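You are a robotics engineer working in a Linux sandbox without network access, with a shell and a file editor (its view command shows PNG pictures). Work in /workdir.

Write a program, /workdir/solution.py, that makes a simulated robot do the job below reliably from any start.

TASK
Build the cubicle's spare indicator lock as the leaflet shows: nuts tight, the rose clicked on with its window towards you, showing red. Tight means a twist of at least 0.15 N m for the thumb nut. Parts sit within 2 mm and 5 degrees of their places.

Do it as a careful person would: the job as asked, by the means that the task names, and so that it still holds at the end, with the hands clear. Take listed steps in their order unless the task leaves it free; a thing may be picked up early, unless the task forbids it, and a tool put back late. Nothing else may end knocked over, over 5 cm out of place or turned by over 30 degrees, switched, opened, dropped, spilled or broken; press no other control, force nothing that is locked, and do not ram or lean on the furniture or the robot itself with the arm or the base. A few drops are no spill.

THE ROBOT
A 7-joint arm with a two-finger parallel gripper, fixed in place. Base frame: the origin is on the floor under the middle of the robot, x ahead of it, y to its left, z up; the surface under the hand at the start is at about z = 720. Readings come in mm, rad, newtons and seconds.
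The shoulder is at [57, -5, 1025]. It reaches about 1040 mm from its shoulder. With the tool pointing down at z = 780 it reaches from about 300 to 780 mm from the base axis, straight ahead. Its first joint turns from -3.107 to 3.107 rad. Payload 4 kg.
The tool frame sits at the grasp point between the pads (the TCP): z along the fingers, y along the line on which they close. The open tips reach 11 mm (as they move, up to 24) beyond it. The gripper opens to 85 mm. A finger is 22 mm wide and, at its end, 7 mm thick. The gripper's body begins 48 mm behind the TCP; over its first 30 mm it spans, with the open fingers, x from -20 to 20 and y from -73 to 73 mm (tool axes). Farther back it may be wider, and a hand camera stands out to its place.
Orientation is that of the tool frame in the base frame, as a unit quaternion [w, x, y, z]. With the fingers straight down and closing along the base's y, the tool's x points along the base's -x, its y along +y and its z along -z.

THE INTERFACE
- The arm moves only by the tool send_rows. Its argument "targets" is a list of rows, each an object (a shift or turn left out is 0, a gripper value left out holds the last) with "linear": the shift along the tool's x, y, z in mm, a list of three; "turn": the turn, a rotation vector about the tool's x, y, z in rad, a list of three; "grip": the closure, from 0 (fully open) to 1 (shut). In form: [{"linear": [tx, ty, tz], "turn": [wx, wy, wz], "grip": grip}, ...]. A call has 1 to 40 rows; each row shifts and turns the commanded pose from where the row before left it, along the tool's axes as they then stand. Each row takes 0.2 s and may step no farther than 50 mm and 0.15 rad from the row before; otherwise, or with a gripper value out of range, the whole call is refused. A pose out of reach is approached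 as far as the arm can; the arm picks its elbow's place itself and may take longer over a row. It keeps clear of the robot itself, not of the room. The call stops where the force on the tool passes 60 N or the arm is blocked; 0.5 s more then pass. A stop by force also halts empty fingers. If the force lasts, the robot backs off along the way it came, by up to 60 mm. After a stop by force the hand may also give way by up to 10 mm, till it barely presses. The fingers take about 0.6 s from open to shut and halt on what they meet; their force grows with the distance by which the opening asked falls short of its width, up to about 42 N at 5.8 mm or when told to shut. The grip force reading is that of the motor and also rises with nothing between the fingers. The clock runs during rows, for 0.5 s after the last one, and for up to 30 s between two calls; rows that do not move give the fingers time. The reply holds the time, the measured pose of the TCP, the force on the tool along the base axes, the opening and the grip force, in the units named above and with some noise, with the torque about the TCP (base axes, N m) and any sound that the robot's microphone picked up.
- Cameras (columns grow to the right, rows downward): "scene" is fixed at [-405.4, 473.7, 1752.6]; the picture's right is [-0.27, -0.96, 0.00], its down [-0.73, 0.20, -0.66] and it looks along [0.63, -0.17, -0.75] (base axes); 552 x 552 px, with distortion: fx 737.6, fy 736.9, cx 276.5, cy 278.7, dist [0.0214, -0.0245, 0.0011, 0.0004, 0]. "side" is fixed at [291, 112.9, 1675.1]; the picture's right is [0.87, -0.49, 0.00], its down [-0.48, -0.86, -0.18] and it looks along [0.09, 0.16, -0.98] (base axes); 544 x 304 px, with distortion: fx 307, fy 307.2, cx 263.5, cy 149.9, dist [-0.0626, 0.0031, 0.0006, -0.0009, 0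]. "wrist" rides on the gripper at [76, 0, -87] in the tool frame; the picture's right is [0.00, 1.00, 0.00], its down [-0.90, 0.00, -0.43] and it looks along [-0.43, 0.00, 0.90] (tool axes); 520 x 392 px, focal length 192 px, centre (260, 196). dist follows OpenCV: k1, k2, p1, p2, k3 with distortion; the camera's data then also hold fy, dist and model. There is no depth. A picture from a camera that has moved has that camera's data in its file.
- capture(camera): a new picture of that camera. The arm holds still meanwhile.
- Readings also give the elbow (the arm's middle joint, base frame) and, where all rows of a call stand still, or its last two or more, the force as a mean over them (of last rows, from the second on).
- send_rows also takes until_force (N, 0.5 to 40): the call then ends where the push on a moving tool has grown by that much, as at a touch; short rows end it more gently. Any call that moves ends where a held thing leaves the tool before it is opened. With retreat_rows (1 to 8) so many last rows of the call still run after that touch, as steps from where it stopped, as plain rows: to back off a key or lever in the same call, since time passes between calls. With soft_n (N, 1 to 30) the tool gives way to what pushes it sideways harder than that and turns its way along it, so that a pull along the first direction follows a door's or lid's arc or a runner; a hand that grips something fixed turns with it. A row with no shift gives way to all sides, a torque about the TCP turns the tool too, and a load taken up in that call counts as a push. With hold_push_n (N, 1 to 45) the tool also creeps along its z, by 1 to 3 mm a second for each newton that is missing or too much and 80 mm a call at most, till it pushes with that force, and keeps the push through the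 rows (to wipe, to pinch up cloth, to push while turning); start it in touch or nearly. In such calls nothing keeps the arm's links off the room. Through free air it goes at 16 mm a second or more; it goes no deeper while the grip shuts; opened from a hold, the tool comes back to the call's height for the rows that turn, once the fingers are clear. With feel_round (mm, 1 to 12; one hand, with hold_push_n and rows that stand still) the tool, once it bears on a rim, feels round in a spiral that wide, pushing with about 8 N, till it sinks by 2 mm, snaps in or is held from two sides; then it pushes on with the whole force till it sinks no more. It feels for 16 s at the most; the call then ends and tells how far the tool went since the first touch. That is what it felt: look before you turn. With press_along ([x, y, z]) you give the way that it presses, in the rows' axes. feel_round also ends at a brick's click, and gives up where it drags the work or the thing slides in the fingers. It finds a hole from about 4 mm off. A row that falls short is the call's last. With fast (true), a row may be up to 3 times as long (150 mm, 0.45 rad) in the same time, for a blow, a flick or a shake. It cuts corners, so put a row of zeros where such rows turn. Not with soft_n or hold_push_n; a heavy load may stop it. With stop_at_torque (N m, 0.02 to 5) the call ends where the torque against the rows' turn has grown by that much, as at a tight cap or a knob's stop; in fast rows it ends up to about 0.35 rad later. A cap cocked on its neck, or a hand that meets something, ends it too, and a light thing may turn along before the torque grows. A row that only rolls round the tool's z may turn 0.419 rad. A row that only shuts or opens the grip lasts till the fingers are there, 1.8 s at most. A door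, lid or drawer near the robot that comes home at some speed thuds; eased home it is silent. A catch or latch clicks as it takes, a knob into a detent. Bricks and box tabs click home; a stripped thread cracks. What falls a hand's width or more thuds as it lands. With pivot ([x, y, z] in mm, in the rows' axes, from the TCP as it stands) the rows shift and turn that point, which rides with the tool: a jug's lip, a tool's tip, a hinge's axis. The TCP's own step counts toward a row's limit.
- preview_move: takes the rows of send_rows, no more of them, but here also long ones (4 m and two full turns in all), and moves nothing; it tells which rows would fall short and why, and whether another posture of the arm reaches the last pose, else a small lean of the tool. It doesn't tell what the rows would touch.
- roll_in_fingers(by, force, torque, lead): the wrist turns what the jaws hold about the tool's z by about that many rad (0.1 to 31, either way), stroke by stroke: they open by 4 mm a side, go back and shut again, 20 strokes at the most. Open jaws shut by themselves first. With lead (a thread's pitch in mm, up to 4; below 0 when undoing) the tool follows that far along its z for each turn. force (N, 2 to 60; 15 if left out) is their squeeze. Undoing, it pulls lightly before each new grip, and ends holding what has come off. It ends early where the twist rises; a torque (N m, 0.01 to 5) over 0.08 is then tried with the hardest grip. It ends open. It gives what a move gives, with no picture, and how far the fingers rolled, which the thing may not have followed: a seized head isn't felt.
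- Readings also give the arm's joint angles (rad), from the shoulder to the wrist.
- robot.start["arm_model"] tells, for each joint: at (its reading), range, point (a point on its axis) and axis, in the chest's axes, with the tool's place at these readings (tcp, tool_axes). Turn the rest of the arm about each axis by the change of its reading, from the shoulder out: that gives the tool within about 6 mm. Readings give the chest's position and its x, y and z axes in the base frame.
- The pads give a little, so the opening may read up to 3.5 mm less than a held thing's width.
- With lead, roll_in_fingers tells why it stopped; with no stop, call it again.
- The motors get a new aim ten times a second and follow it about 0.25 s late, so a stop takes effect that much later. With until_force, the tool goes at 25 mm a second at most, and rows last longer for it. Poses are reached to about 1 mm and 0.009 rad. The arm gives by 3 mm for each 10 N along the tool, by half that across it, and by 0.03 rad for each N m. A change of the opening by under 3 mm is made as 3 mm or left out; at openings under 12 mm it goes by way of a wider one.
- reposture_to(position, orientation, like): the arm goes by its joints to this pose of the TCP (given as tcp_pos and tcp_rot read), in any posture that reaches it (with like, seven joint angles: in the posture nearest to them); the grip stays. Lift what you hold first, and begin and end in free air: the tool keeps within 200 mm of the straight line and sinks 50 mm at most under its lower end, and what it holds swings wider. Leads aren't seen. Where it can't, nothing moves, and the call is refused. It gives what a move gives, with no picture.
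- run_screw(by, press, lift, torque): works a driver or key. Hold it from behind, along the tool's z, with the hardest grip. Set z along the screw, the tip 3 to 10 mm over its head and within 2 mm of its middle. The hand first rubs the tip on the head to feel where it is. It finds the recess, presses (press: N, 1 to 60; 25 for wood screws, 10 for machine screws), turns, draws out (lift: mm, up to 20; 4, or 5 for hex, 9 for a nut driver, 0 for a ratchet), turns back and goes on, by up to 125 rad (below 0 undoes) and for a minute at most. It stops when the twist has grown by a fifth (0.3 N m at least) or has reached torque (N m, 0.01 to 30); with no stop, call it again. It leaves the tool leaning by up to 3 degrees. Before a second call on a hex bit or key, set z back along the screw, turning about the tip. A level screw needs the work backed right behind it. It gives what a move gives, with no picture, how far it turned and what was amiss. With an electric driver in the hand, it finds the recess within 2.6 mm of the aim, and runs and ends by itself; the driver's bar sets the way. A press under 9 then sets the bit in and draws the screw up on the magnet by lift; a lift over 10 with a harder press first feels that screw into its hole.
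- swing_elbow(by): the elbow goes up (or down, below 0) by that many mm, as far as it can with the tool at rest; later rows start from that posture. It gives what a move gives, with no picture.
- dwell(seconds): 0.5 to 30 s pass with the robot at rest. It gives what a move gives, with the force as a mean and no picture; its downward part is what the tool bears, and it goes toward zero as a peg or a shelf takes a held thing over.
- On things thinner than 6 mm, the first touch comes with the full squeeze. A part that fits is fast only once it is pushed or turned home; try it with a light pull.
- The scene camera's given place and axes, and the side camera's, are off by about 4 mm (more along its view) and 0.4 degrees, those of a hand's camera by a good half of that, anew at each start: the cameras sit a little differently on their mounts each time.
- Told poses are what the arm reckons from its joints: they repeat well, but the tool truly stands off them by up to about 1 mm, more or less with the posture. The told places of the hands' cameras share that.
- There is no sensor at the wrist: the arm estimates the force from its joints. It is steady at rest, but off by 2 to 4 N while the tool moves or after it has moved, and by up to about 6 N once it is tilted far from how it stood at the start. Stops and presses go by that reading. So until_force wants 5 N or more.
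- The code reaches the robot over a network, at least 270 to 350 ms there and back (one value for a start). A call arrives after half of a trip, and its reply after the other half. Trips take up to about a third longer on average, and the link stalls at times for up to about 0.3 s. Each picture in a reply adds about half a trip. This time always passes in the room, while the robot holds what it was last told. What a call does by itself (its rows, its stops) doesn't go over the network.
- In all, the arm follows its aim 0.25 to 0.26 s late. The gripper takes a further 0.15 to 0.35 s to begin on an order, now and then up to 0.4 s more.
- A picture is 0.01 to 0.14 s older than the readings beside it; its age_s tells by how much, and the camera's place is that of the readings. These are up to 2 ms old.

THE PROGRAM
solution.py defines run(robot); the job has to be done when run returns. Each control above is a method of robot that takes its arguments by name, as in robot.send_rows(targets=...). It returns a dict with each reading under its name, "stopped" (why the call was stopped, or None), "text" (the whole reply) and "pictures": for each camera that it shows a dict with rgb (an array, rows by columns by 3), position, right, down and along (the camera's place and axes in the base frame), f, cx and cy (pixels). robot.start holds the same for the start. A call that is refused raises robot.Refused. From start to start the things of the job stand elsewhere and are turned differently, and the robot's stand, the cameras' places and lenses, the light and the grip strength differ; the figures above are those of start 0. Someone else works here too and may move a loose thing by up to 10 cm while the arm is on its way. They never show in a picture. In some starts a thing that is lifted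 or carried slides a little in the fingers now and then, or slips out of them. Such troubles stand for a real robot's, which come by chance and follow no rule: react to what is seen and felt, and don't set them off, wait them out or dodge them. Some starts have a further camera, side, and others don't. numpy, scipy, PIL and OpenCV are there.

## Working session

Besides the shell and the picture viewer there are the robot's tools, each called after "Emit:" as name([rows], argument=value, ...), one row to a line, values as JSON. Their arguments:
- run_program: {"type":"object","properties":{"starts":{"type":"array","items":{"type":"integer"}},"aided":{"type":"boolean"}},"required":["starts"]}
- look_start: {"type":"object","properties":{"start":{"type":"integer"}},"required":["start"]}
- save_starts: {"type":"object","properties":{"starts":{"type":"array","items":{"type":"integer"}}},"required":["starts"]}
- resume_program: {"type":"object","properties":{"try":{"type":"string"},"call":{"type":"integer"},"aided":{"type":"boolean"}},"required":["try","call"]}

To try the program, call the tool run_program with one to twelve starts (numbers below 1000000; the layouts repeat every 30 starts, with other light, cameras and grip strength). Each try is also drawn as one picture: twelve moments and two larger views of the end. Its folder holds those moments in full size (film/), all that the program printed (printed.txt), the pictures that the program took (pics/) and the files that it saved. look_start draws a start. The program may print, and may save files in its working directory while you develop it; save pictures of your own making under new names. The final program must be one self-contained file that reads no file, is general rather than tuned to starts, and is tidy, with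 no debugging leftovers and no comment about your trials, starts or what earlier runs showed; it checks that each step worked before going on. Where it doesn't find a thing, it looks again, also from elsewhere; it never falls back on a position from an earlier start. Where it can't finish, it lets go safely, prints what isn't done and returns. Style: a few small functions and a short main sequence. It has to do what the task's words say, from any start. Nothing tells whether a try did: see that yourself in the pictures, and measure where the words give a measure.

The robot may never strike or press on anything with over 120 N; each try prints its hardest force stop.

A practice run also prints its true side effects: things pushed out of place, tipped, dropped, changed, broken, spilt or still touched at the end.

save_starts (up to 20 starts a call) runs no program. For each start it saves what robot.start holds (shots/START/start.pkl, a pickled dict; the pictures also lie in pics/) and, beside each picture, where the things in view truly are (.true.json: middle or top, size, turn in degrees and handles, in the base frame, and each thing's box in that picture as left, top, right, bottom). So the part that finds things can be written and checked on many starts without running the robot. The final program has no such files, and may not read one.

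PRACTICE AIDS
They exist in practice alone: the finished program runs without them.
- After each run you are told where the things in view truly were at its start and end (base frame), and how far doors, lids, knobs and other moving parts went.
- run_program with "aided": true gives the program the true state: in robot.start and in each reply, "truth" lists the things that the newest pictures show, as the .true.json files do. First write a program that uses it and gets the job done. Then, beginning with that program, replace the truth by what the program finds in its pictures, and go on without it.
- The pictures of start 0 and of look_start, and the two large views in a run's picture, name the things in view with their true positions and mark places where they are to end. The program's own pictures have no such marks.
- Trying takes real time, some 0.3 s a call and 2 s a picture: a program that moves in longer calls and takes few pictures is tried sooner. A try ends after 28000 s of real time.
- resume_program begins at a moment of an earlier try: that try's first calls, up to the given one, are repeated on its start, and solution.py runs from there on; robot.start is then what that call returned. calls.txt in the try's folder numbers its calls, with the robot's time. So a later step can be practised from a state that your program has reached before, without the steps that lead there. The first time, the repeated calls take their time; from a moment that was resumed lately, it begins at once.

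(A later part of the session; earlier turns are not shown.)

View /workdir/v/a.png

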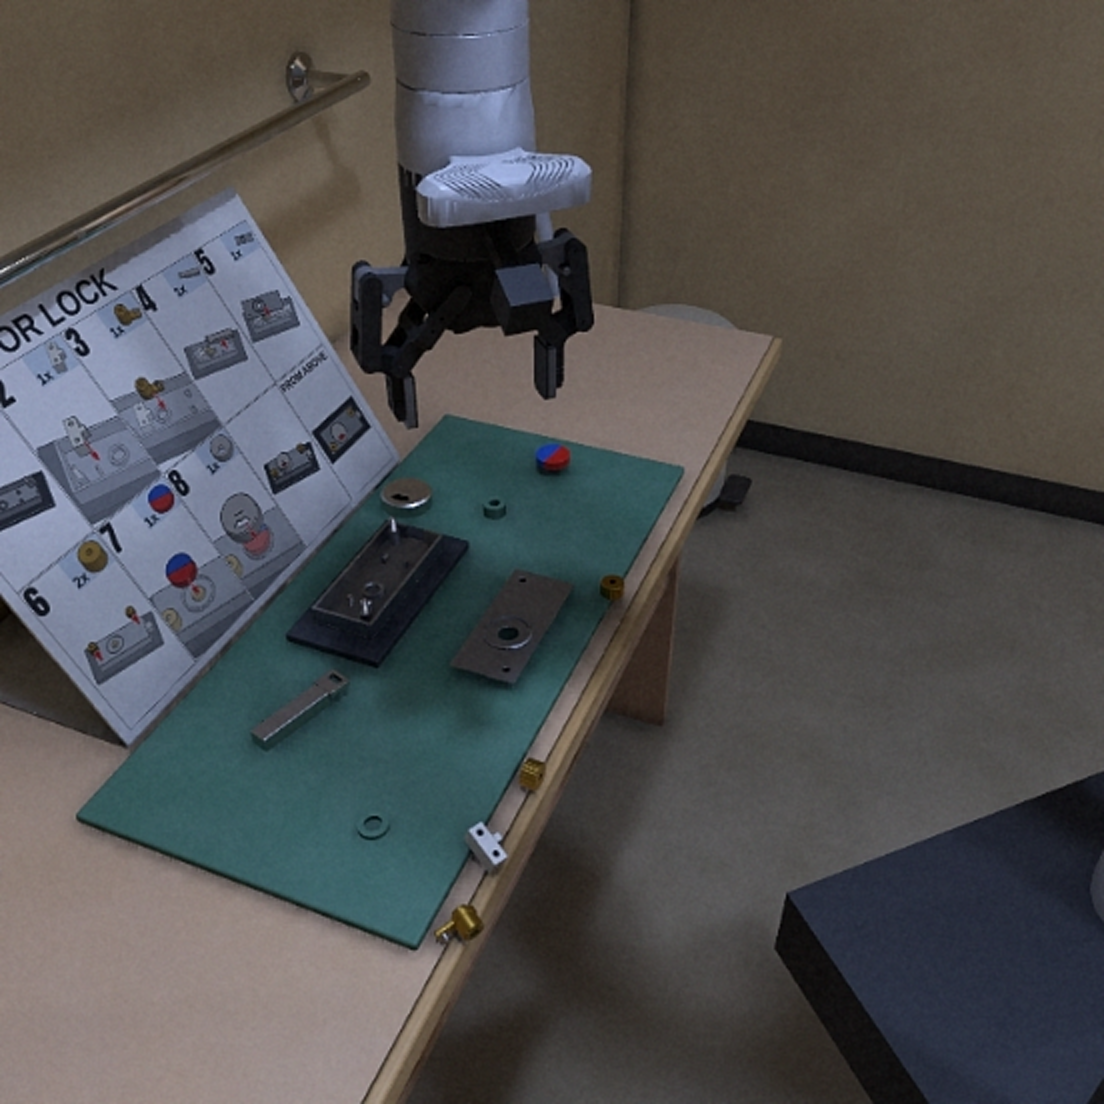

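View /workdir/v/b.png

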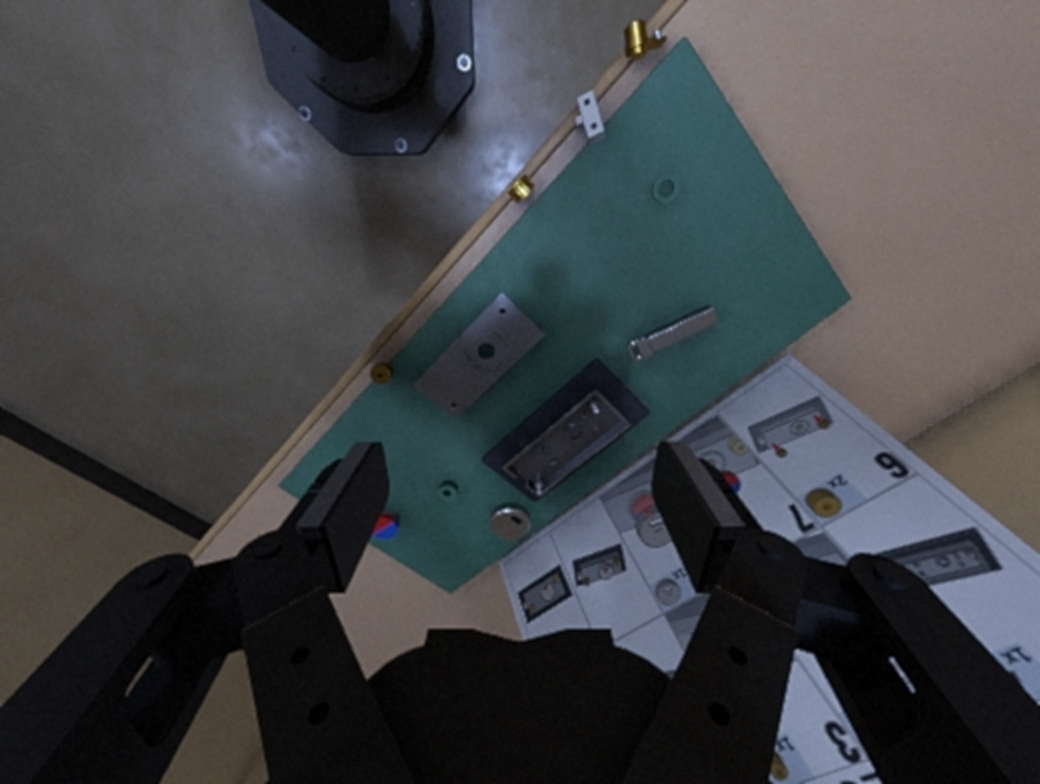

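```bash
cd /workdir; cat > lib0.py <<'E'
import numpy as np, cv2, pickle
from scipy.spatial.transform import Rotation as Rot
def rot_of(r):
    w,x,y,z=r['tcp_rot']; return Rot.from_quat([x,y,z,w]).as_matrix()
def Rz(a): return Rot.from_rotvec([0,0,a]).as_matrix()
def Rv(v): return Rot.from_rotvec(v).as_matrix()
DOWN=np.diag([-1.,1,-1])
class Arm:
    def __init__(s,robot):
        s.r=robot; s.last=robot.start; s.p=np.array(s.last['tcp_pos'],float); s.R=rot_of(s.last); s.log=[]
    def rows(s,p,R,step=40,ang=0.14,grip=None):
        p=np.array(p,float)
        rv=Rot.from_matrix(s.R.T@R).as_rotvec()
        n=max(1,int(np.ceil(max(np.linalg.norm(p-s.p)/step,np.linalg.norm(rv)/ang))))
        out=[];Rc=s.R
        for i in range(n):
            row={'linear':(Rc.T@(p-s.p)/n).tolist(),'turn':(rv/n).tolist()}
            if grip is not None: row['grip']=grip
            out.append(row); Rc=Rc@Rv(rv/n)
        return out
    def go(s,p,R=None,step=40,grip=None,**kw):
        R=s.R if R is None else R
        rows=s.rows(p,R,step,grip=grip)
        for i in range(0,len(rows),40):
            s.last=s.r.send_rows(targets=rows[i:i+40],**kw)
        s.p=np.array(p,float); s.R=R
        e=np.array(s.last['tcp_pos'])-s.p
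        print('go',np.round(p,1),'err',e.round(1),'rot',np.degrees(Rot.from_matrix(rot_of(s.last)@R.T).as_rotvec()).round(2),s.last['stopped'],'F',s.last['force'],'t',s.last['time'],list(s.last.get('pictures',{})))
        return s.last
    def snap(s,cam='wrist'):
        r=s.r.capture(camera=cam); s.log.append(r); return r
E
cat > body.py <<'E'
def run(robot):
    a=Arm(robot)
    print(robot.start['truth'])
    o=np.array([491.,301,0]); B=Rz(np.radians(-45))
    W=lambda u,v,z: o+B@np.array([u,v,z])
    R0=Rz(np.radians(45))@DOWN
    CAM=np.array([76,0,-87.])
    # leaflet
    for u,v,z in [(0,30,980)]:
        R=Rv(B[:,0]*0.5)@R0
        print(a.go(W(u,v,z),R)['text']); print(a.snap()['text'])
    for (v,z) in [(170,905),(115,810)]:
      for u in (-160,-80,0,80,160):
        R=Rv(B[:,0]*0.5)@R0
        a.go(W(u,v,z),R); a.snap()
      a.go(W(160,60,900))
      a.go(W(-160,60,900))
    pickle.dump(a.log,open('log.pkl','wb'))
E
cat lib0.py body.py > solution.py
```

```text
(no output)
```

Emit:
run_program(starts=[10], aided=true)

```text
start 10: the program ran to its end; ended at 30 s after 26 calls; force stops 0; side effects: none; picture: runs/004_start10/film.png
truly, at the start (base frame, mm): click block middle [321.0, 511.0, 735.0], turned -64.0 degrees; crank hub middle [324.0, 385.0, 738.0], turned -165.0 degrees; sliding latch bar middle [389.0, 460.0, 736.0], turned -35.0 degrees; cover plate middle [438.0, 248.0, 739.0], turned -45.0 degrees; red and blue indicator disc middle [435.0, 489.0, 738.0], turned 59.0 degrees; thumb nut middle [481.0, 160.0, 735.0], turned 126.0 degrees; thumb nut middle [542.0, 183.0, 735.0], turned -179.0 degrees; window rose middle [600.0, 161.0, 736.0], turned 58.0 degrees; green work board middle [491.0, 301.0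, 730.0], turned -45.0 degrees; lock case middle [527.0, 336.0, 750.0], turned -45.0 degrees; lock leaflet middle [657.0, 467.0, 853.0], turned -45.0 degrees
truly, at the end (base frame, mm): click block middle [321.0, 511.0, 735.0], turned -64.0 degrees; crank hub middle [324.0, 385.0, 738.0], turned -165.0 degrees; sliding latch bar middle [389.0, 460.0, 736.0], turned -35.0 degrees; cover plate middle [438.0, 248.0, 739.0], turned -45.0 degrees; red and blue indicator disc middle [435.0, 489.0, 738.0], turned 59.0 degrees; thumb nut middle [481.0, 160.0, 735.0], turned 126.0 degrees; thumb nut middle [542.0, 183.0, 735.0], turned -179.0 degrees; window rose middle [600.0, 161.0, 736.0], turned 58.0 degrees; lock case middle [527.0, 336.0, 750.0], turned -45.0 degrees; green work board middle [491.0, 301.0, 730.0], turned -45.0 degrees; lock leaflet middle [657.0, 467.0, 853.0], turned -45.0 degrees
0.0, 161.0, 736.0], 'size': [48.0, 48.0, 14.0], 'yaw': 58.0, 'tilt': 0, 'foot_top_z': [729.0, 743.0]}, {'name': 'green work board', 'centre': [491.0, 301.0, 730.0], 'size': [580.0, 270.0, 21.0], 'yaw': -45.0, 'tilt': 0, 'foot_top_z': [720.0, 741.0]}, {'name': 'lock case', 'centre': [527.0, 336.0, 750.0], 'size': [170.0, 86.0, 42.0], 'yaw': -45.0, 'tilt': 0, 'foot_top_z': [729.0, 771.0]}, {'name': 'lock leaflet', 'centre': [657.0, 467.0, 853.0], 'size': [420.0, 193.0, 265.0], 'yaw': -45.0, 'tilt': 0, 'foot_top_z': [720.0, 985.0]}]
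go [512.2 322.2 980. ] err [-0.4  0.5 -0.6] rot [-0.18 -0.13  0.08] None F [-2.0, -0.8, -1.8] t 2.2 []
time: 2.2
tcp_pos: [511.8, 322.7, 979.4]
tcp_rot: [0.229, -0.372, 0.895, 0.093]
force: [-2.0, -0.8, -1.8]
moment: [0.22, -0.45, -0.09]
finger_gap: 85.3
finger_force: 0.1
joint angles: [0.106, 0.426, -0.628, 1.77, 0.339, 0.541, 3.053]
elbow: [230.1, 11.9, 1409.0]
joints allow a turn about the tool's z of: [6.283, -0.698]
chest position: [0.1, 0.1, 1024.8]
chest axes: [[1.0, 0.0, 0.0], [0.0, 1.0, 0.0], [0.0, 0.0, 1.0]]
taken
go [498.1 534.3 905. ] err [ 0.7  0.8 -0.1] rot [-0.29 -0.02 -0.18] None F [-1.6, -1.5, -0.4] t 4.8 []
go [554.6 477.8 905. ] err [ 0.1  0.7 -1.1] rot [-0.06 -0.08  0.01] None F [-0.6, 0.4, -1.7] t 6.9 []
go [611.2 421.2 905. ] err [-0.5  1.1 -0.9] rot [ 0.12 -0.01  0.16] None F [-1.3, 0.1, -0.6] t 8.7 []
go [667.8 364.6 905. ] err [-0.2  1.  -0.4] rot [0.15 0.01 0.06] None F [-0.6, -0.7, -2.0] t 10.5 []
go [724.3 308.1 905. ] err [ 0.4  0.8 -0.4] rot [-0.1   0.02  0.02] None F [-0.2, -0.7, -2.0] t 12.5 []
go [646.6 230.3 900. ] err [ 0.4  0.  -0.5] rot [ 0.06 -0.27 -0.12] None F [-0.2, -1.1, -0.7] t 14.6 []
go [420.3 456.6 900. ] err [ 0.7  0.2 -0.3] rot [-0.18 -0.22 -0.3 ] None F [0.7, -0.7, -1.2] t 17.1 []
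go [459.2 495.5 810. ] err [ 0.   0.5 -0.6] rot [-0.03 -0.07 -0.1 ] None F [-0.2, 0.1, -1.3] t 18.5 []
go [515.7 438.9 810. ] err [-0.8  0.7 -0.7] rot [0.15 0.01 0.06] None F [-2.0, -0.3, -1.3] t 20.3 []
go [572.3 382.3 810. ] err [ 0.3  0.3 -0.4] rot [0.15 0.01 0.06] None F [-0.3, -0.8, -0.5] t 22.1 []
go [628.9 325.7 810. ] err [ 0.   0.6 -0.3] rot [0.15 0.01 0.06] None F [-0.9, 1.4, -0.3] t 23.9 []
go [685.5 269.2 810. ] err [-0.3  0.8 -0.5] rot [ 0.12 -0.01  0.16] None F [-0.3, 0.7, -0.7] t 25.7 []
go [646.6 230.3 900. ] err [ 0.2 -0.6 -1. ] rot [ 0.06 -0.27 -0.12] None F [0.6, -0.1, -1.9] t 27.7 []
go [420.3 456.6 900. ] err [ 0.5 -0.1 -0.4] rot [-0.19 -0.26 -0.16] None F [-0.4, -2.0, -1.1] t 30.2 []
```

```bash
cd /workdir; ls runs/004_start10 runs/004_start10/*/; cat runs/004_start10/calls.txt | head; cat > mont.py <<'E'
import sys, cv2, numpy as np
# mont.py out scale cols files...
out,s,cols=sys.argv[1],float(sys.argv[2]),int(sys.argv[3]); fs=sys.argv[4:]
ims=[cv2.resize(cv2.imread(f),None,fx=s,fy=s,interpolation=cv2.INTER_CUBIC) for f in fs]
for im,f in zip(ims,fs): cv2.putText(im,f[-28:],(4,14),0,0.45,(0,255,255),1)
h=max(i.shape[0] for i in ims); w=max(i.shape[1] for i in ims)
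rows=(len(ims)+cols-1)//cols
M=np.zeros((rows*h,cols*w,3),np.uint8)
for k,im in enumerate(ims): M[k//cols*h:k//cols*h+im.shape[0],k%cols*w:k%cols*w+im.shape[1]]=im
cv2.imwrite(out,M)
E
python3 mont.py v/a.png 1 3 runs/004_start10/pics/*wrist.png
```

```text
runs/004_start10:
calls.txt
film
film.png
log.pkl
pics
printed.txt
solution.py

runs/004_start10/film/:
00_0s.png
01_5s.png
02_5s.png
03_11s.png
04_11s.png
05_17s.png
06_17s.png
07_22s.png
08_22s.png
09_28s.png
10_28s.png
11_30s.png

runs/004_start10/pics/:
000_scene.json
000_scene.png
000_side.json
000_side.png
000_wrist.json
000_wrist.png
002_wrist.json
002_wrist.png
004_wrist.json
004_wrist.png
007_wrist.json
007_wrist.png
009_wrist.json
009_wrist.png
012_wrist.json
012_wrist.png
014_wrist.json
014_wrist.png
019_wrist.json
019_wrist.png
021_wrist.json
021_wrist.png
024_wrist.json
024_wrist.png
026_wrist.json
026_wrist.png
028_wrist.json
028_wrist.png
1 2.2 s send_rows
2 2.5 s capture
3 4.8 s send_rows
4 5.1 s capture
5 6.9 s send_rows
6 7.3 s capture
7 8.7 s send_rows
8 9.1 s capture
9 10.5 s send_rows
10 10.9 s capture
```

View /workdir/v/a.png

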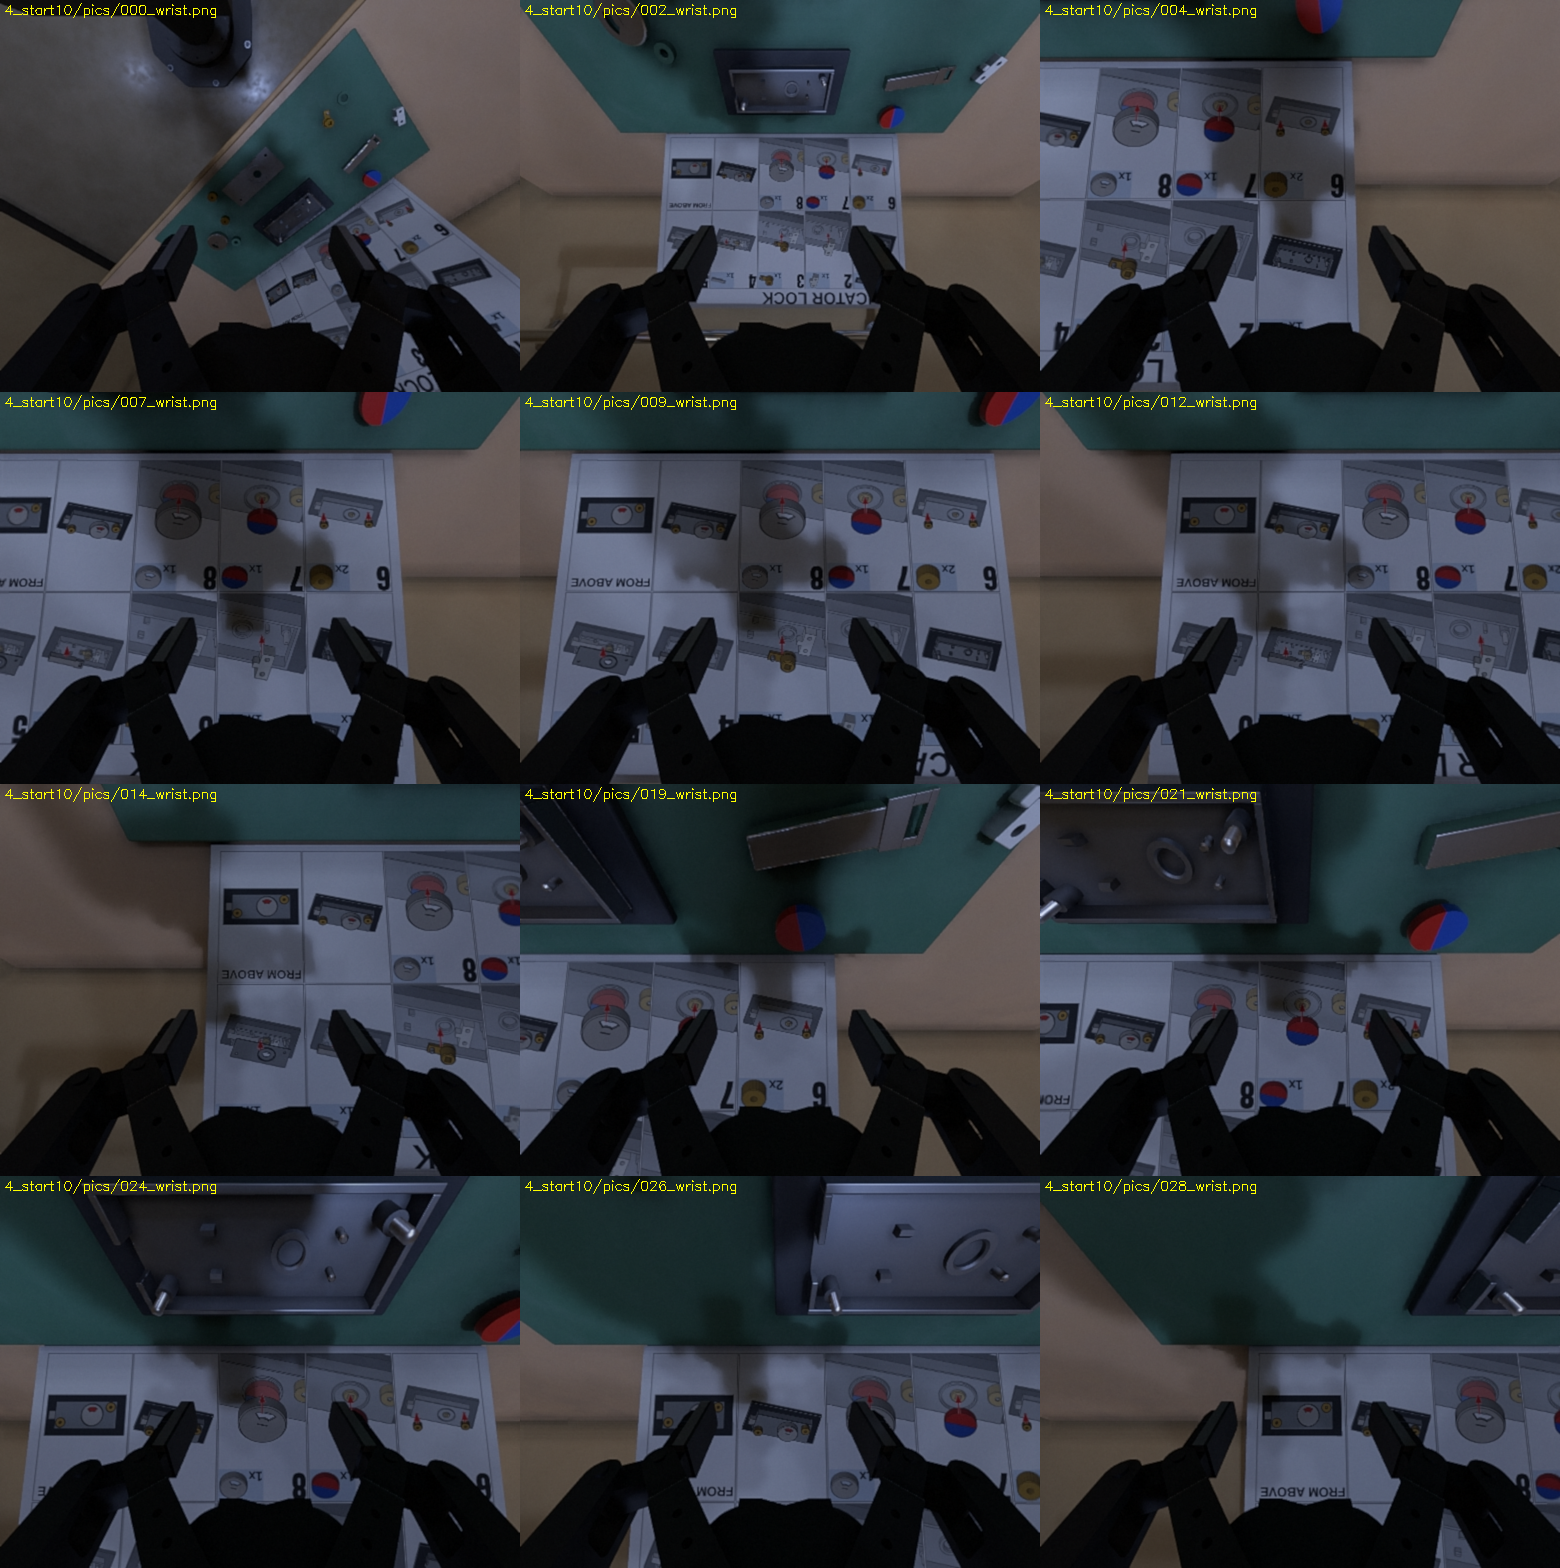

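```bash
cd /workdir; cat > body.py <<'E'
def run(robot):
    a=Arm(robot)
    o=np.array([491.,301,0]); B=Rz(np.radians(-45))
    W=lambda u,v,z: o+B@np.array([u,v,z])
    R0=Rz(np.radians(45))@DOWN
    R=Rv(B[:,0]*0.5)@R0
    a.go(W(-160,100,950),R)
    for k,(v,z) in enumerate([(232,968),(212,930),(172,850),(160,826)]):
      for u in (-160,-80,0,80,160)[::(1 if k%2==0 else -1)]:
        a.go(W(u,v,z),R); a.snap()
    a.go(W(0,30,900),R0)
    pickle.dump(a.log,open('log.pkl','wb'))
E
cat lib0.py body.py > solution.py
```

```text
(no output)
```

Emit:
run_program(starts=[10], aided=true)

```text
start 10: the program ran to its end; ended at 46 s after 42 calls; force stops 0; side effects: none; picture: runs/005_start10/film.png
truly, at the start (base frame, mm): click block middle [321.0, 511.0, 735.0], turned -64.0 degrees; crank hub middle [324.0, 385.0, 738.0], turned -165.0 degrees; sliding latch bar middle [389.0, 460.0, 736.0], turned -35.0 degrees; cover plate middle [438.0, 248.0, 739.0], turned -45.0 degrees; red and blue indicator disc middle [435.0, 489.0, 738.0], turned 59.0 degrees; thumb nut middle [481.0, 160.0, 735.0], turned 126.0 degrees; thumb nut middle [542.0, 183.0, 735.0], turned -179.0 degrees; window rose middle [600.0, 161.0, 736.0], turned 58.0 degrees; green work board middle [491.0, 301.0, 730.0], turned -45.0 degrees; lock case middle [527.0, 336.0, 750.0], turned -45.0 degrees; lock leaflet middle [657.0, 467.0, 853.0], turned -45.0 degrees
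truly, at the end (base frame, mm): click block middle [321.0, 511.0, 735.0], turned -64.0 degrees; crank hub middle [324.0, 385.0, 738.0], turned -165.0 degrees; sliding latch bar middle [389.0, 460.0, 736.0], turned -35.0 degrees; cover plate middle [438.0, 248.0, 739.0], turned -45.0 degrees; red and blue indicator disc middle [435.0, 489.0, 738.0], turned 59.0 degrees; thumb nut middle [481.0, 160.0, 735.0], turned 126.0 degrees; thumb nut middle [542.0, 183.0, 735.0], turned -179.0 degrees; window rose middle [600.0, 161.0, 736.0], turned 58.0 degrees; lock case middle [527.0, 336.0, 750.0], turned -45.0 degrees; green work board middle [491.0, 301.0, 730.0], turned -45.0 degrees; lock leaflet middle [657.0, 467.0, 853.0], turned -45.0 degrees
go [448.6 484.8 950. ] err [-0.8  0.2 -0.6] rot [-0.1  -0.13  0.25] None F [-1.1, -1.4, -1.1] t 2.3 []
go [541.9 578.2 968. ] err [0.2 0.5 0. ] rot [-0.12  0.01  0.12] None F [-0.9, -0.4, -1.0] t 4.0 []
go [598.5 521.6 968. ] err [-0.6  0.6 -0.1] rot [0.07 0.06 0.32] None F [-1.0, 0.6, -1.8] t 5.7 []
go [655. 465. 968.] err [-0.6  0.5 -0.7] rot [ 0.01 -0.08  0.28] None F [-0.5, -0.7, -1.1] t 7.5 []
go [711.6 408.5 968. ] err [ 0.2  0.4 -0.6] rot [-0.08 -0.09  0.11] None F [-0.8, 0.0, -0.8] t 10.2 []
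go [768.2 351.9 968. ] err [-5.9  5.7  0.2] rot [-0.08 -0.09  0.11] None F [-0.2, -0.9, -0.4] t 13.7 []
go [754.  337.8 930. ] err [-6.   5.5 -0.3] rot [-0.03 -0.22  0.14] None F [-1.3, -0.2, -0.6] t 15.5 []
go [697.5 394.3 930. ] err [-5.1  4.6 -0.5] rot [0.15 0.01 0.06] None F [0.4, -1.8, -0.4] t 18.1 []
go [640.9 450.9 930. ] err [-5.   4.9 -0.6] rot [-0.03 -0.07 -0.1 ] None F [0.5, -1.0, -0.9] t 20.0 []
go [584.3 507.5 930. ] err [-5.   5.5 -0.4] rot [ 0.05 -0.04  0.03] None F [-0.4, -0.7, -2.1] t 22.0 []
go [527.8 564.  930. ] err [-4.8  4.9 -1.1] rot [ 0.07 -0.03 -0.07] None F [-0.1, 0.6, -1.3] t 24.0 []
go [499.5 535.8 850. ] err [-5.6  6.5 -0.4] rot [0.15 0.01 0.06] None F [0.6, -2.0, -0.8] t 26.7 []
go [556.1 479.2 850. ] err [-5.8  6.  -0.9] rot [0.11 0.11 0.07] None F [0.0, -0.5, 0.1] t 28.7 []
go [612.6 422.6 850. ] err [-5.9  6.4 -0.2] rot [0.21 0.15 0.1 ] None F [-1.2, 0.2, -1.3] t 30.5 []
go [669.2 366.1 850. ] err [-5.7  6.6 -0.7] rot [0.21 0.15 0.1 ] None F [-0.8, -0.4, -1.1] t 32.3 []
go [725.8 309.5 850. ] err [-5.2  5.4 -0.8] rot [0.15 0.01 0.06] None F [0.0, -1.5, 0.3] t 34.2 []
go [717.3 301.  826. ] err [-5.2  6.1 -0.2] rot [ 0.19 -0.1   0.05] None F [0.0, -0.9, -1.4] t 36.0 []
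go [660.7 357.6 826. ] err [-5.   5.6 -1.1] rot [-0.03 -0.07 -0.1 ] None F [0.5, -1.2, -1.8] t 37.8 []
go [604.1 414.1 826. ] err [-4.8  5.2 -0.6] rot [-0.1  -0.19 -0.18] None F [0.3, -1.4, -0.7] t 39.6 []
go [547.6 470.7 826. ] err [-4.9  5.9 -0.2] rot [-0.03 -0.07 -0.1 ] None F [0.0, -1.1, -1.0] t 41.4 []
go [491.  527.3 826. ] err [-5.   6.1 -0.7] rot [ 0.05 -0.04  0.03] None F [0.5, -0.7, -1.5] t 43.4 []
go [512.2 322.2 900. ] err [-5.3  6.2 -0.4] rot [ 0.15 -0.06  0.03] None F [0.0, 0.8, -0.8] t 45.9 []
```

```bash
cd /workdir; python3 - <<'E'
import pickle, numpy as np
for s in range(30):
    d=pickle.load(open(f'shots/{s}/start.pkl','rb'))
    m=d['arm_model']
    print(s,d['chest position'],m['point'][0],np.round(d['joint angles'],2), d['pictures']['scene']['position'])
P=np.array(m['point']); print(np.linalg.norm(np.diff(np.vstack([P,m['tcp']]),axis=0),axis=1))
E
cat > ortho.py <<'E'
import pickle, numpy as np, cv2
from scipy.spatial.transform import Rotation as Rot
from scipy.optimize import minimize
log=pickle.load(open('runs/005_start10/log.pkl','rb'))
pics=[r['pictures']['wrist'] for r in log]
o=np.array([491.,301,0]); B=Rot.from_rotvec([0,0,np.radians(-45)]).as_matrix()
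mask=np.median([p['rgb'].max(2) for p in pics],axis=0)>45
mask=cv2.erode(mask.astype(np.uint8),np.ones((9,9),np.uint8)).astype(np.float32)
def warp(p,v0,tilt,yaw,res):
    s,t=np.meshgrid(np.arange(-215,215,res),np.arange(305,-5,-res))
    P=np.stack([s,v0+t*np.cos(tilt)+yaw*s,720+t*np.sin(tilt)],-1)@B.T+o-p['position']
    z=P@p['along']; x=(p['cx']+p['f']*(P@p['right'])/z).astype(np.float32); y=(p['cy']+p['f']*(P@p['down'])/z).astype(np.float32)
    return cv2.remap(p['rgb'].astype(np.float32),x-.5,y-.5,cv2.INTER_CUBIC), cv2.remap(mask,x,y,cv2.INTER_LINEAR)*(z>0), z
def cost(q):
    W=[warp(p,q[0],q[1]/100,q[2]/100,2) for p in pics[:4]+pics[10:14]]
    I=np.array([np.log(w[0].mean(2).clip(1)+10) for w in W]); I=np.array([i-cv2.GaussianBlur(i,(0,0),3) for i in I]); M=np.array([cv2.erode(w[1],np.ones((9,9))) for w in W])
    m=(I*M).sum(0)/(M.sum(0)+1e-6)
    return (((I-m)**2)*M).sum()/((I**2*M).sum())
best=min((cost([v,t,0]),v,t) for v in range(130,160,4) for t in range(100,124,3)); print(best)
r=minimize(cost,[best[1],best[2],0],method='Nelder-Mead',options=dict(maxfev=120,initial_simplex=np.array([best[1],best[2],0])+np.vstack([np.zeros(3),np.eye(3)*2]))); print(r.x,r.fun)
q=r.x; acc=0;ws=0
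for p in pics:
    I,M,z=warp(p,q[0],q[1]/100,q[2]/100,0.2)
    w=cv2.erode(M,np.ones((9,9)))
    w=cv2.GaussianBlur(w,(0,0),8)*w*(130/z.clip(50))**8
    g=cv2.GaussianBlur(cv2.dilate(I.mean(2),np.ones((5,5))),(0,0),10)
    w=w*(g/100)**3
    acc=acc+I*w[...,None]; ws=ws+w
im=(acc/(ws[...,None]+1e-12)).astype(np.float32)
im=im+1.2*(im-cv2.GaussianBlur(im,(0,0),4))
im=(255*(im/150).clip(0,1)**0.9).astype(np.uint8)
cv2.imwrite('v/leaf.png',im[...,::-1]); print(im.shape)
cv2.imwrite('v/leaf1.png',im[130:830,:1100,::-1]);cv2.imwrite('v/leaf2.png',im[130:830,1050:,::-1])
E
python3 ortho.py
```

```text
0 [0.0, 0.0, 1024.8] [60.0, 0.0, -128.4] [-0.55  0.49 -1.11  1.52  0.44  1.41  2.56] [-405.4  473.7 1752.6]
1 [0.1, -0.0, 1024.8] [60.0, 0.0, -128.4] [ 1.15  0.42  0.11  1.38 -0.04  1.35  2.1 ] [ 691.5 -217.7 1354.7]
2 [-0.1, 0.1, 1024.7] [60.0, 0.0, -128.4] [ 0.13  0.31  0.5   1.41 -0.15  1.46 -2.77] [ 755.6 -275.5 1477.5]
3 [-0.0, 0.1, 1024.8] [60.0, 0.0, -128.4] [ 0.65  0.45 -0.14  1.43  0.06  1.26  2.34] [-165.8  521.3 1354.8]
4 [-0.1, 0.0, 1024.8] [60.0, 0.0, -128.4] [ 0.69  0.28 -0.09  1.58  0.03  1.28  2.36] [ 690.2 -286.7 1390.4]
5 [-0.0, -0.1, 1024.8] [60.0, 0.0, -128.4] [ 0.54  0.32 -0.16  1.39  0.05  1.43  2.44] [ 370.1 -284.1 1538.3]
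6 [-0.0, -0.1, 1024.9] [60.0, 0.0, -128.4] [-0.56  0.62 -0.94  1.39  0.5   1.38  2.76] [ -47.2  515.8 1541.2]
7 [0.1, -0.1, 1024.7] [60.0, 0.0, -128.4] [ 1.05  0.33 -0.01  1.62  0.    1.2   2.08] [ 623.4 -202.3 1530.1]
8 [0.1, -0.2, 1024.7] [60.0, 0.0, -128.4] [ 0.18  0.59  0.77  1.45 -0.41  1.28 -2.51] [ 125.7 -461.3 1540.7]
9 [0.1, -0.2, 1024.8] [60.0, 0.0, -128.4] [ 0.26  0.48 -0.44  1.29  0.2   1.4   2.45] [ 786.6 -385.1 1420.2]
10 [0.1, 0.0, 1024.8] [60.0, 0.0, -128.4] [ 0.53  0.28 -0.22  1.61  0.06  1.26  2.38] [ 636.7 -212.6 1468.1]
11 [-0.0, 0.0, 1024.9] [60.0, 0.0, -128.4] [ 1.25  0.36 -0.03  1.45  0.01  1.33  1.86] [ 542.7 -186.3 1493.7]
12 [-0.1, -0.1, 1024.8] [60.0, 0.0, -128.4] [ 0.48  0.3  -0.23  1.72  0.08  1.12  2.4 ] [-139.6  613.6 1408.7]
13 [-0.1, 0.1, 1024.7] [60.0, 0.0, -128.4] [-0.08  0.48  0.62  1.46 -0.28  1.29 -2.42] [-394.5  570.9 1549.3]
14 [-0.1, 0.2, 1025.0] [60.0, 0.0, -128.4] [ 1.45  0.36 -0.04  1.46  0.01  1.33  1.66] [ 538.3 -350.2 1445.8]
15 [-0.0, -0.0, 1024.8] [60.0, 0.0, -128.4] [ 2.22 -0.76  1.45  1.68  0.76  1.57  2.33] [ 896.5 -544.9 1539.6]
16 [0.0, 0.0, 1024.7] [60.0, 0.0, -128.4] [ 1.17  0.35 -0.08  1.6   0.03  1.19  1.88] [ 596.3 -538.8 1374.9]
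17 [0.0, 0.1, 1024.8] [60.0, 0.0, -128.4] [-0.54  0.66 -0.98  1.44  0.55  1.34  2.67] [-218.1  327.7 1344.2]
18 [0.1, -0.0, 1024.9] [60.0, 0.0, -128.4] [ 0.73  0.25 -0.07  1.47  0.02  1.42  2.35] [-158.7  448.1 1489. ]
19 [-0.2, -0.0, 1024.8] [60.0, 0.0, -128.4] [-0.54  0.45 -1.11  1.61  0.41  1.34  2.51] [ 782.8 -358.7 1434.3]
20 [-0.1, -0.0, 1024.7] [60.0, 0.0, -128.4] [ 1.43  0.34 -0.01  1.4   0.    1.4   1.7 ] [ 416.1 -316.5 1514.3]
21 [-0.1, 0.1, 1024.8] [60.0, 0.0, -128.4] [ 1.65  0.4  -0.08  1.46  0.03  1.28  1.41] [-241.7  712.5 1398.7]
22 [0.1, 0.1, 1024.6] [60.0, 0.0, -128.4] [-0.78  0.76 -1.53  1.61  0.76  1.51  2.35] [ -67.6  340.9 1449.6]
23 [-0.1, 0.2, 1024.7] [60.0, 0.0, -128.4] [ 0.15  0.54 -0.58  1.41  0.3   1.28  2.4 ] [-239.2  368.4 1459.5]
24 [0.0, -0.2, 1024.9] [60.0, 0.0, -128.4] [-0.39  0.43 -1.07  1.59  0.38  1.35  2.42] [-223.2  520.8 1412.1]
25 [-0.1, 0.0, 1024.7] [60.0, 0.0, -128.4] [ 2.1  -0.76  1.37  1.54  0.76  1.73  2.49] [-284.8  449.  1339.7]
26 [0.1, -0.1, 1024.7] [60.0, 0.0, -128.4] [ 0.98  0.35 -0.01  1.6   0.    1.18  2.15] [ 790.3 -661.8 1569.7]
27 [-0.1, -0.0, 1024.8] [60.0, 0.0, -128.4] [ 0.37  0.51  0.77  1.42 -0.35  1.35 -2.74] [ -29.1  335.4 1527.7]
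28 [-0.0, 0.0, 1024.9] [60.0, 0.0, -128.4] [ 0.05  0.52  0.72  1.44 -0.35  1.31 -2.46] [ 704.6 -296.1 1553.2]
29 [0.1, 0.0, 1024.7] [60.0, 0.0, -128.4] [-0.41  0.56 -0.88  1.49  0.44  1.29  2.62] [-205.7  305.3 1466.3]
[128.51062213 210.48833697 210.41326004 208.5162104  105.97004294
 167.50077612 142.00035211]
(np.float32(0.117944), 138, 106)
[135.60697518 104.64795122   0.14692661] 0.06888891011476517
(1550, 2150, 3)
```

View /workdir/v/leaf.png

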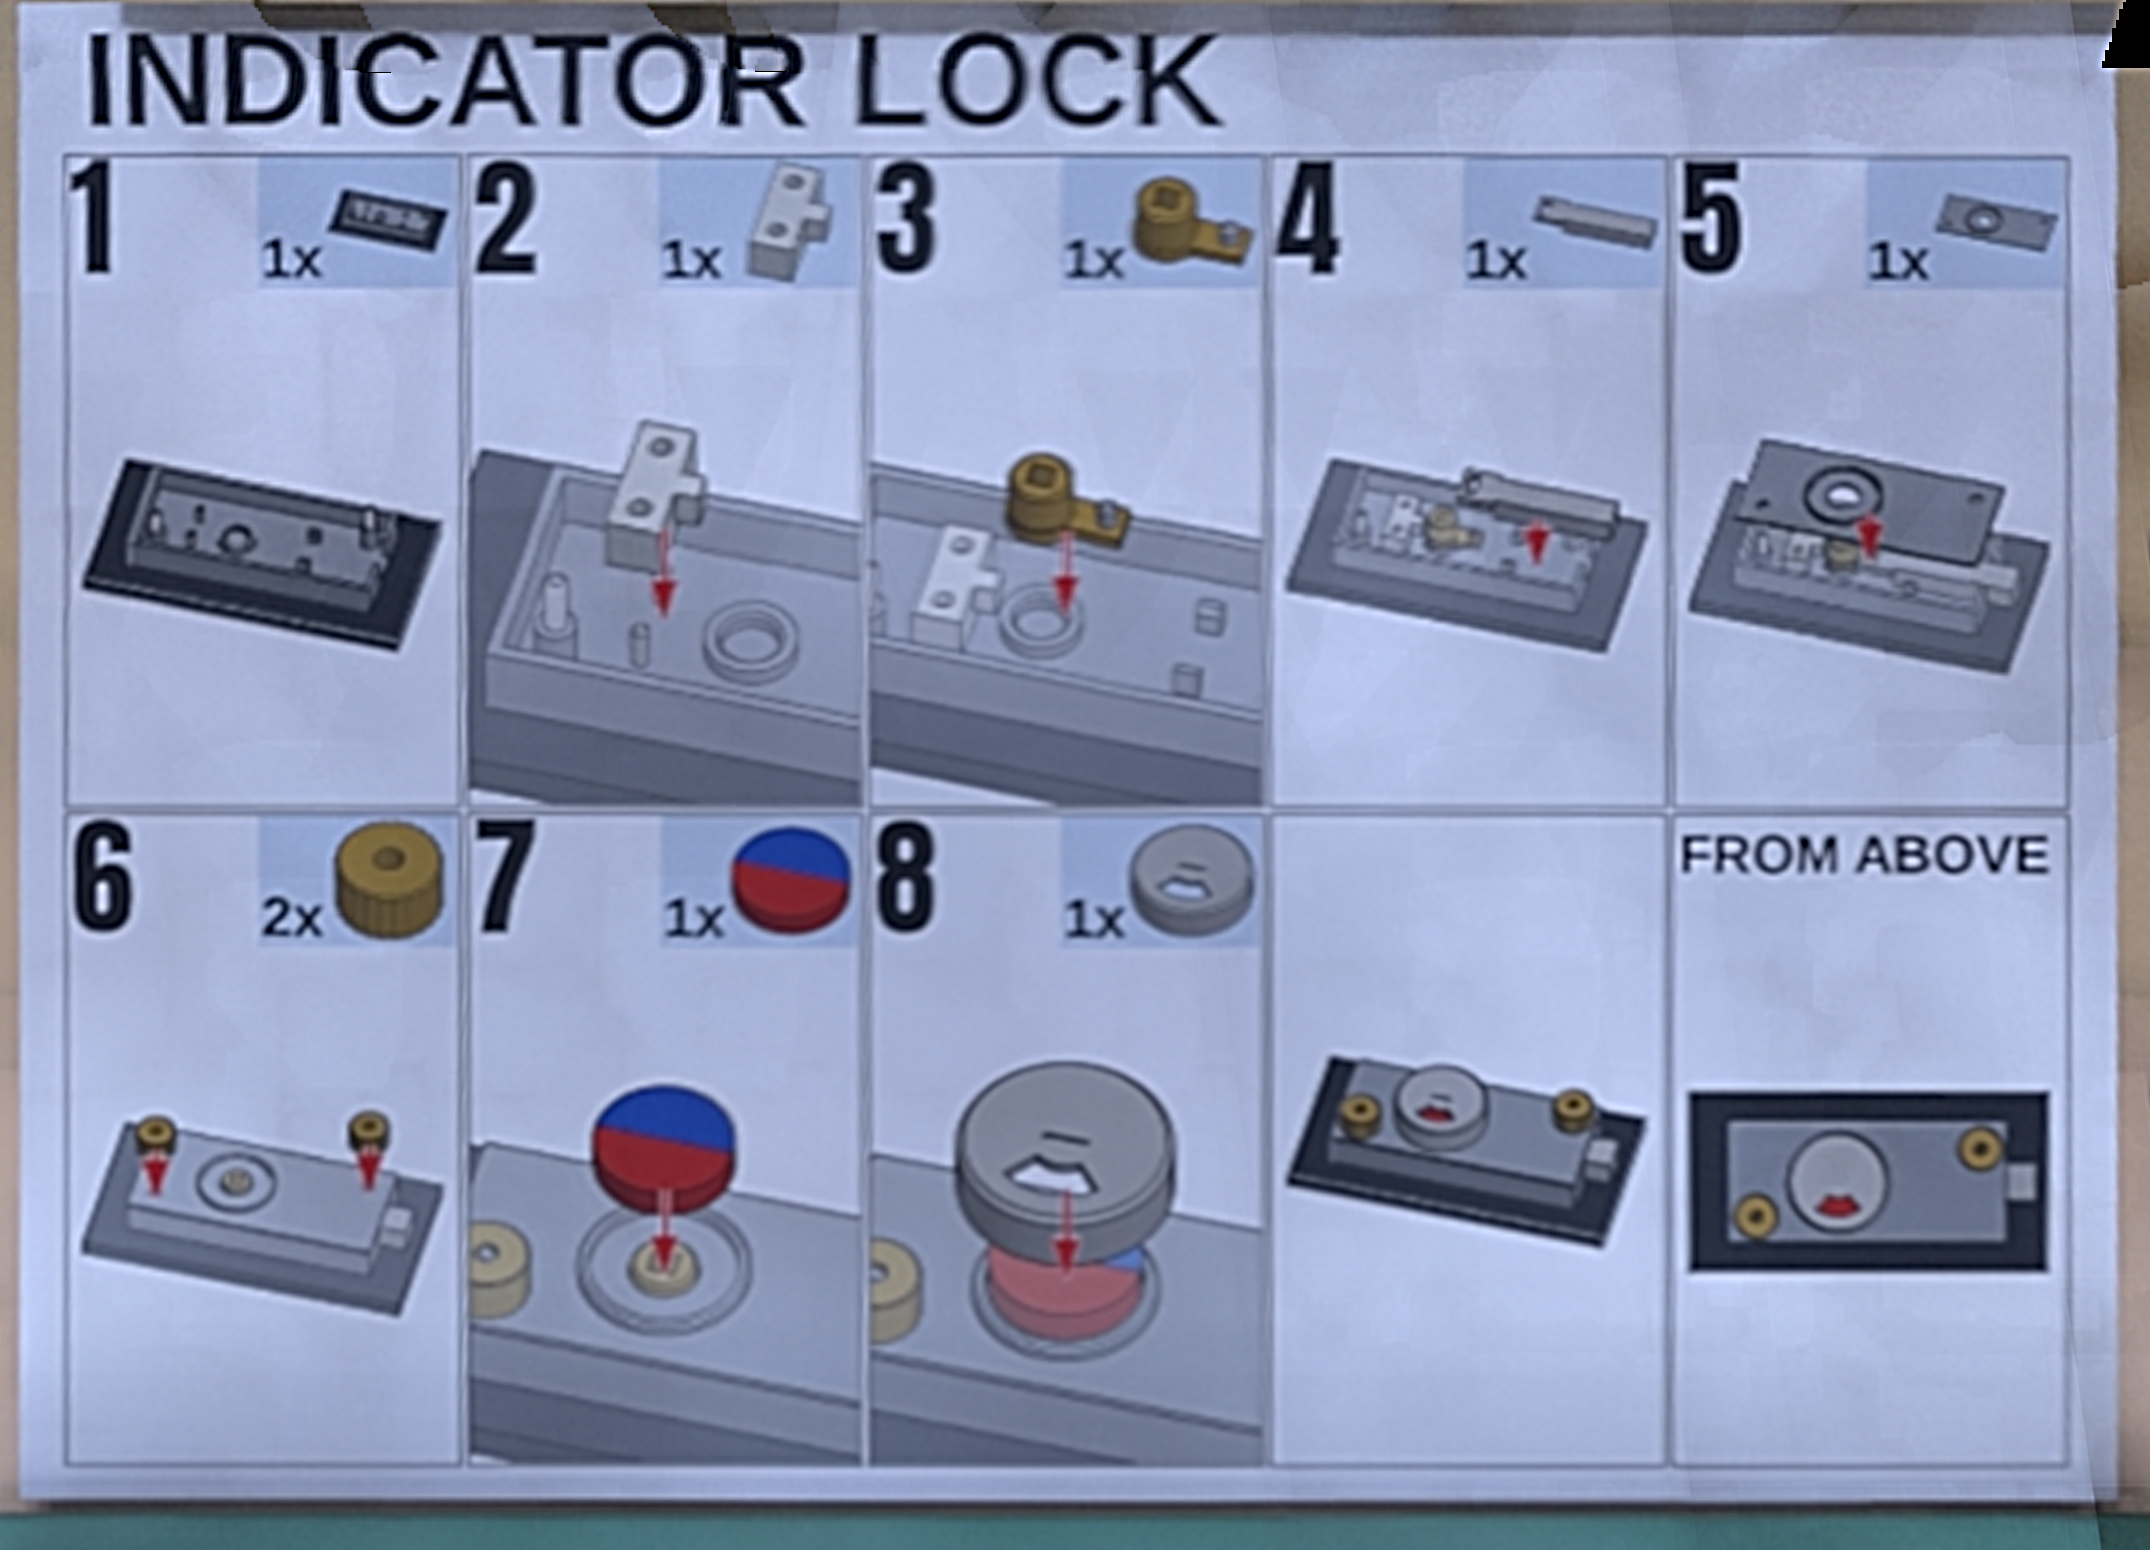

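```bash
cd /workdir; python3 mont.py v/a.png 0.6 6 $(for i in $(seq 0 29); do echo shots/$i/pics/000_wrist.png; done)
```

```text
(no output)
```

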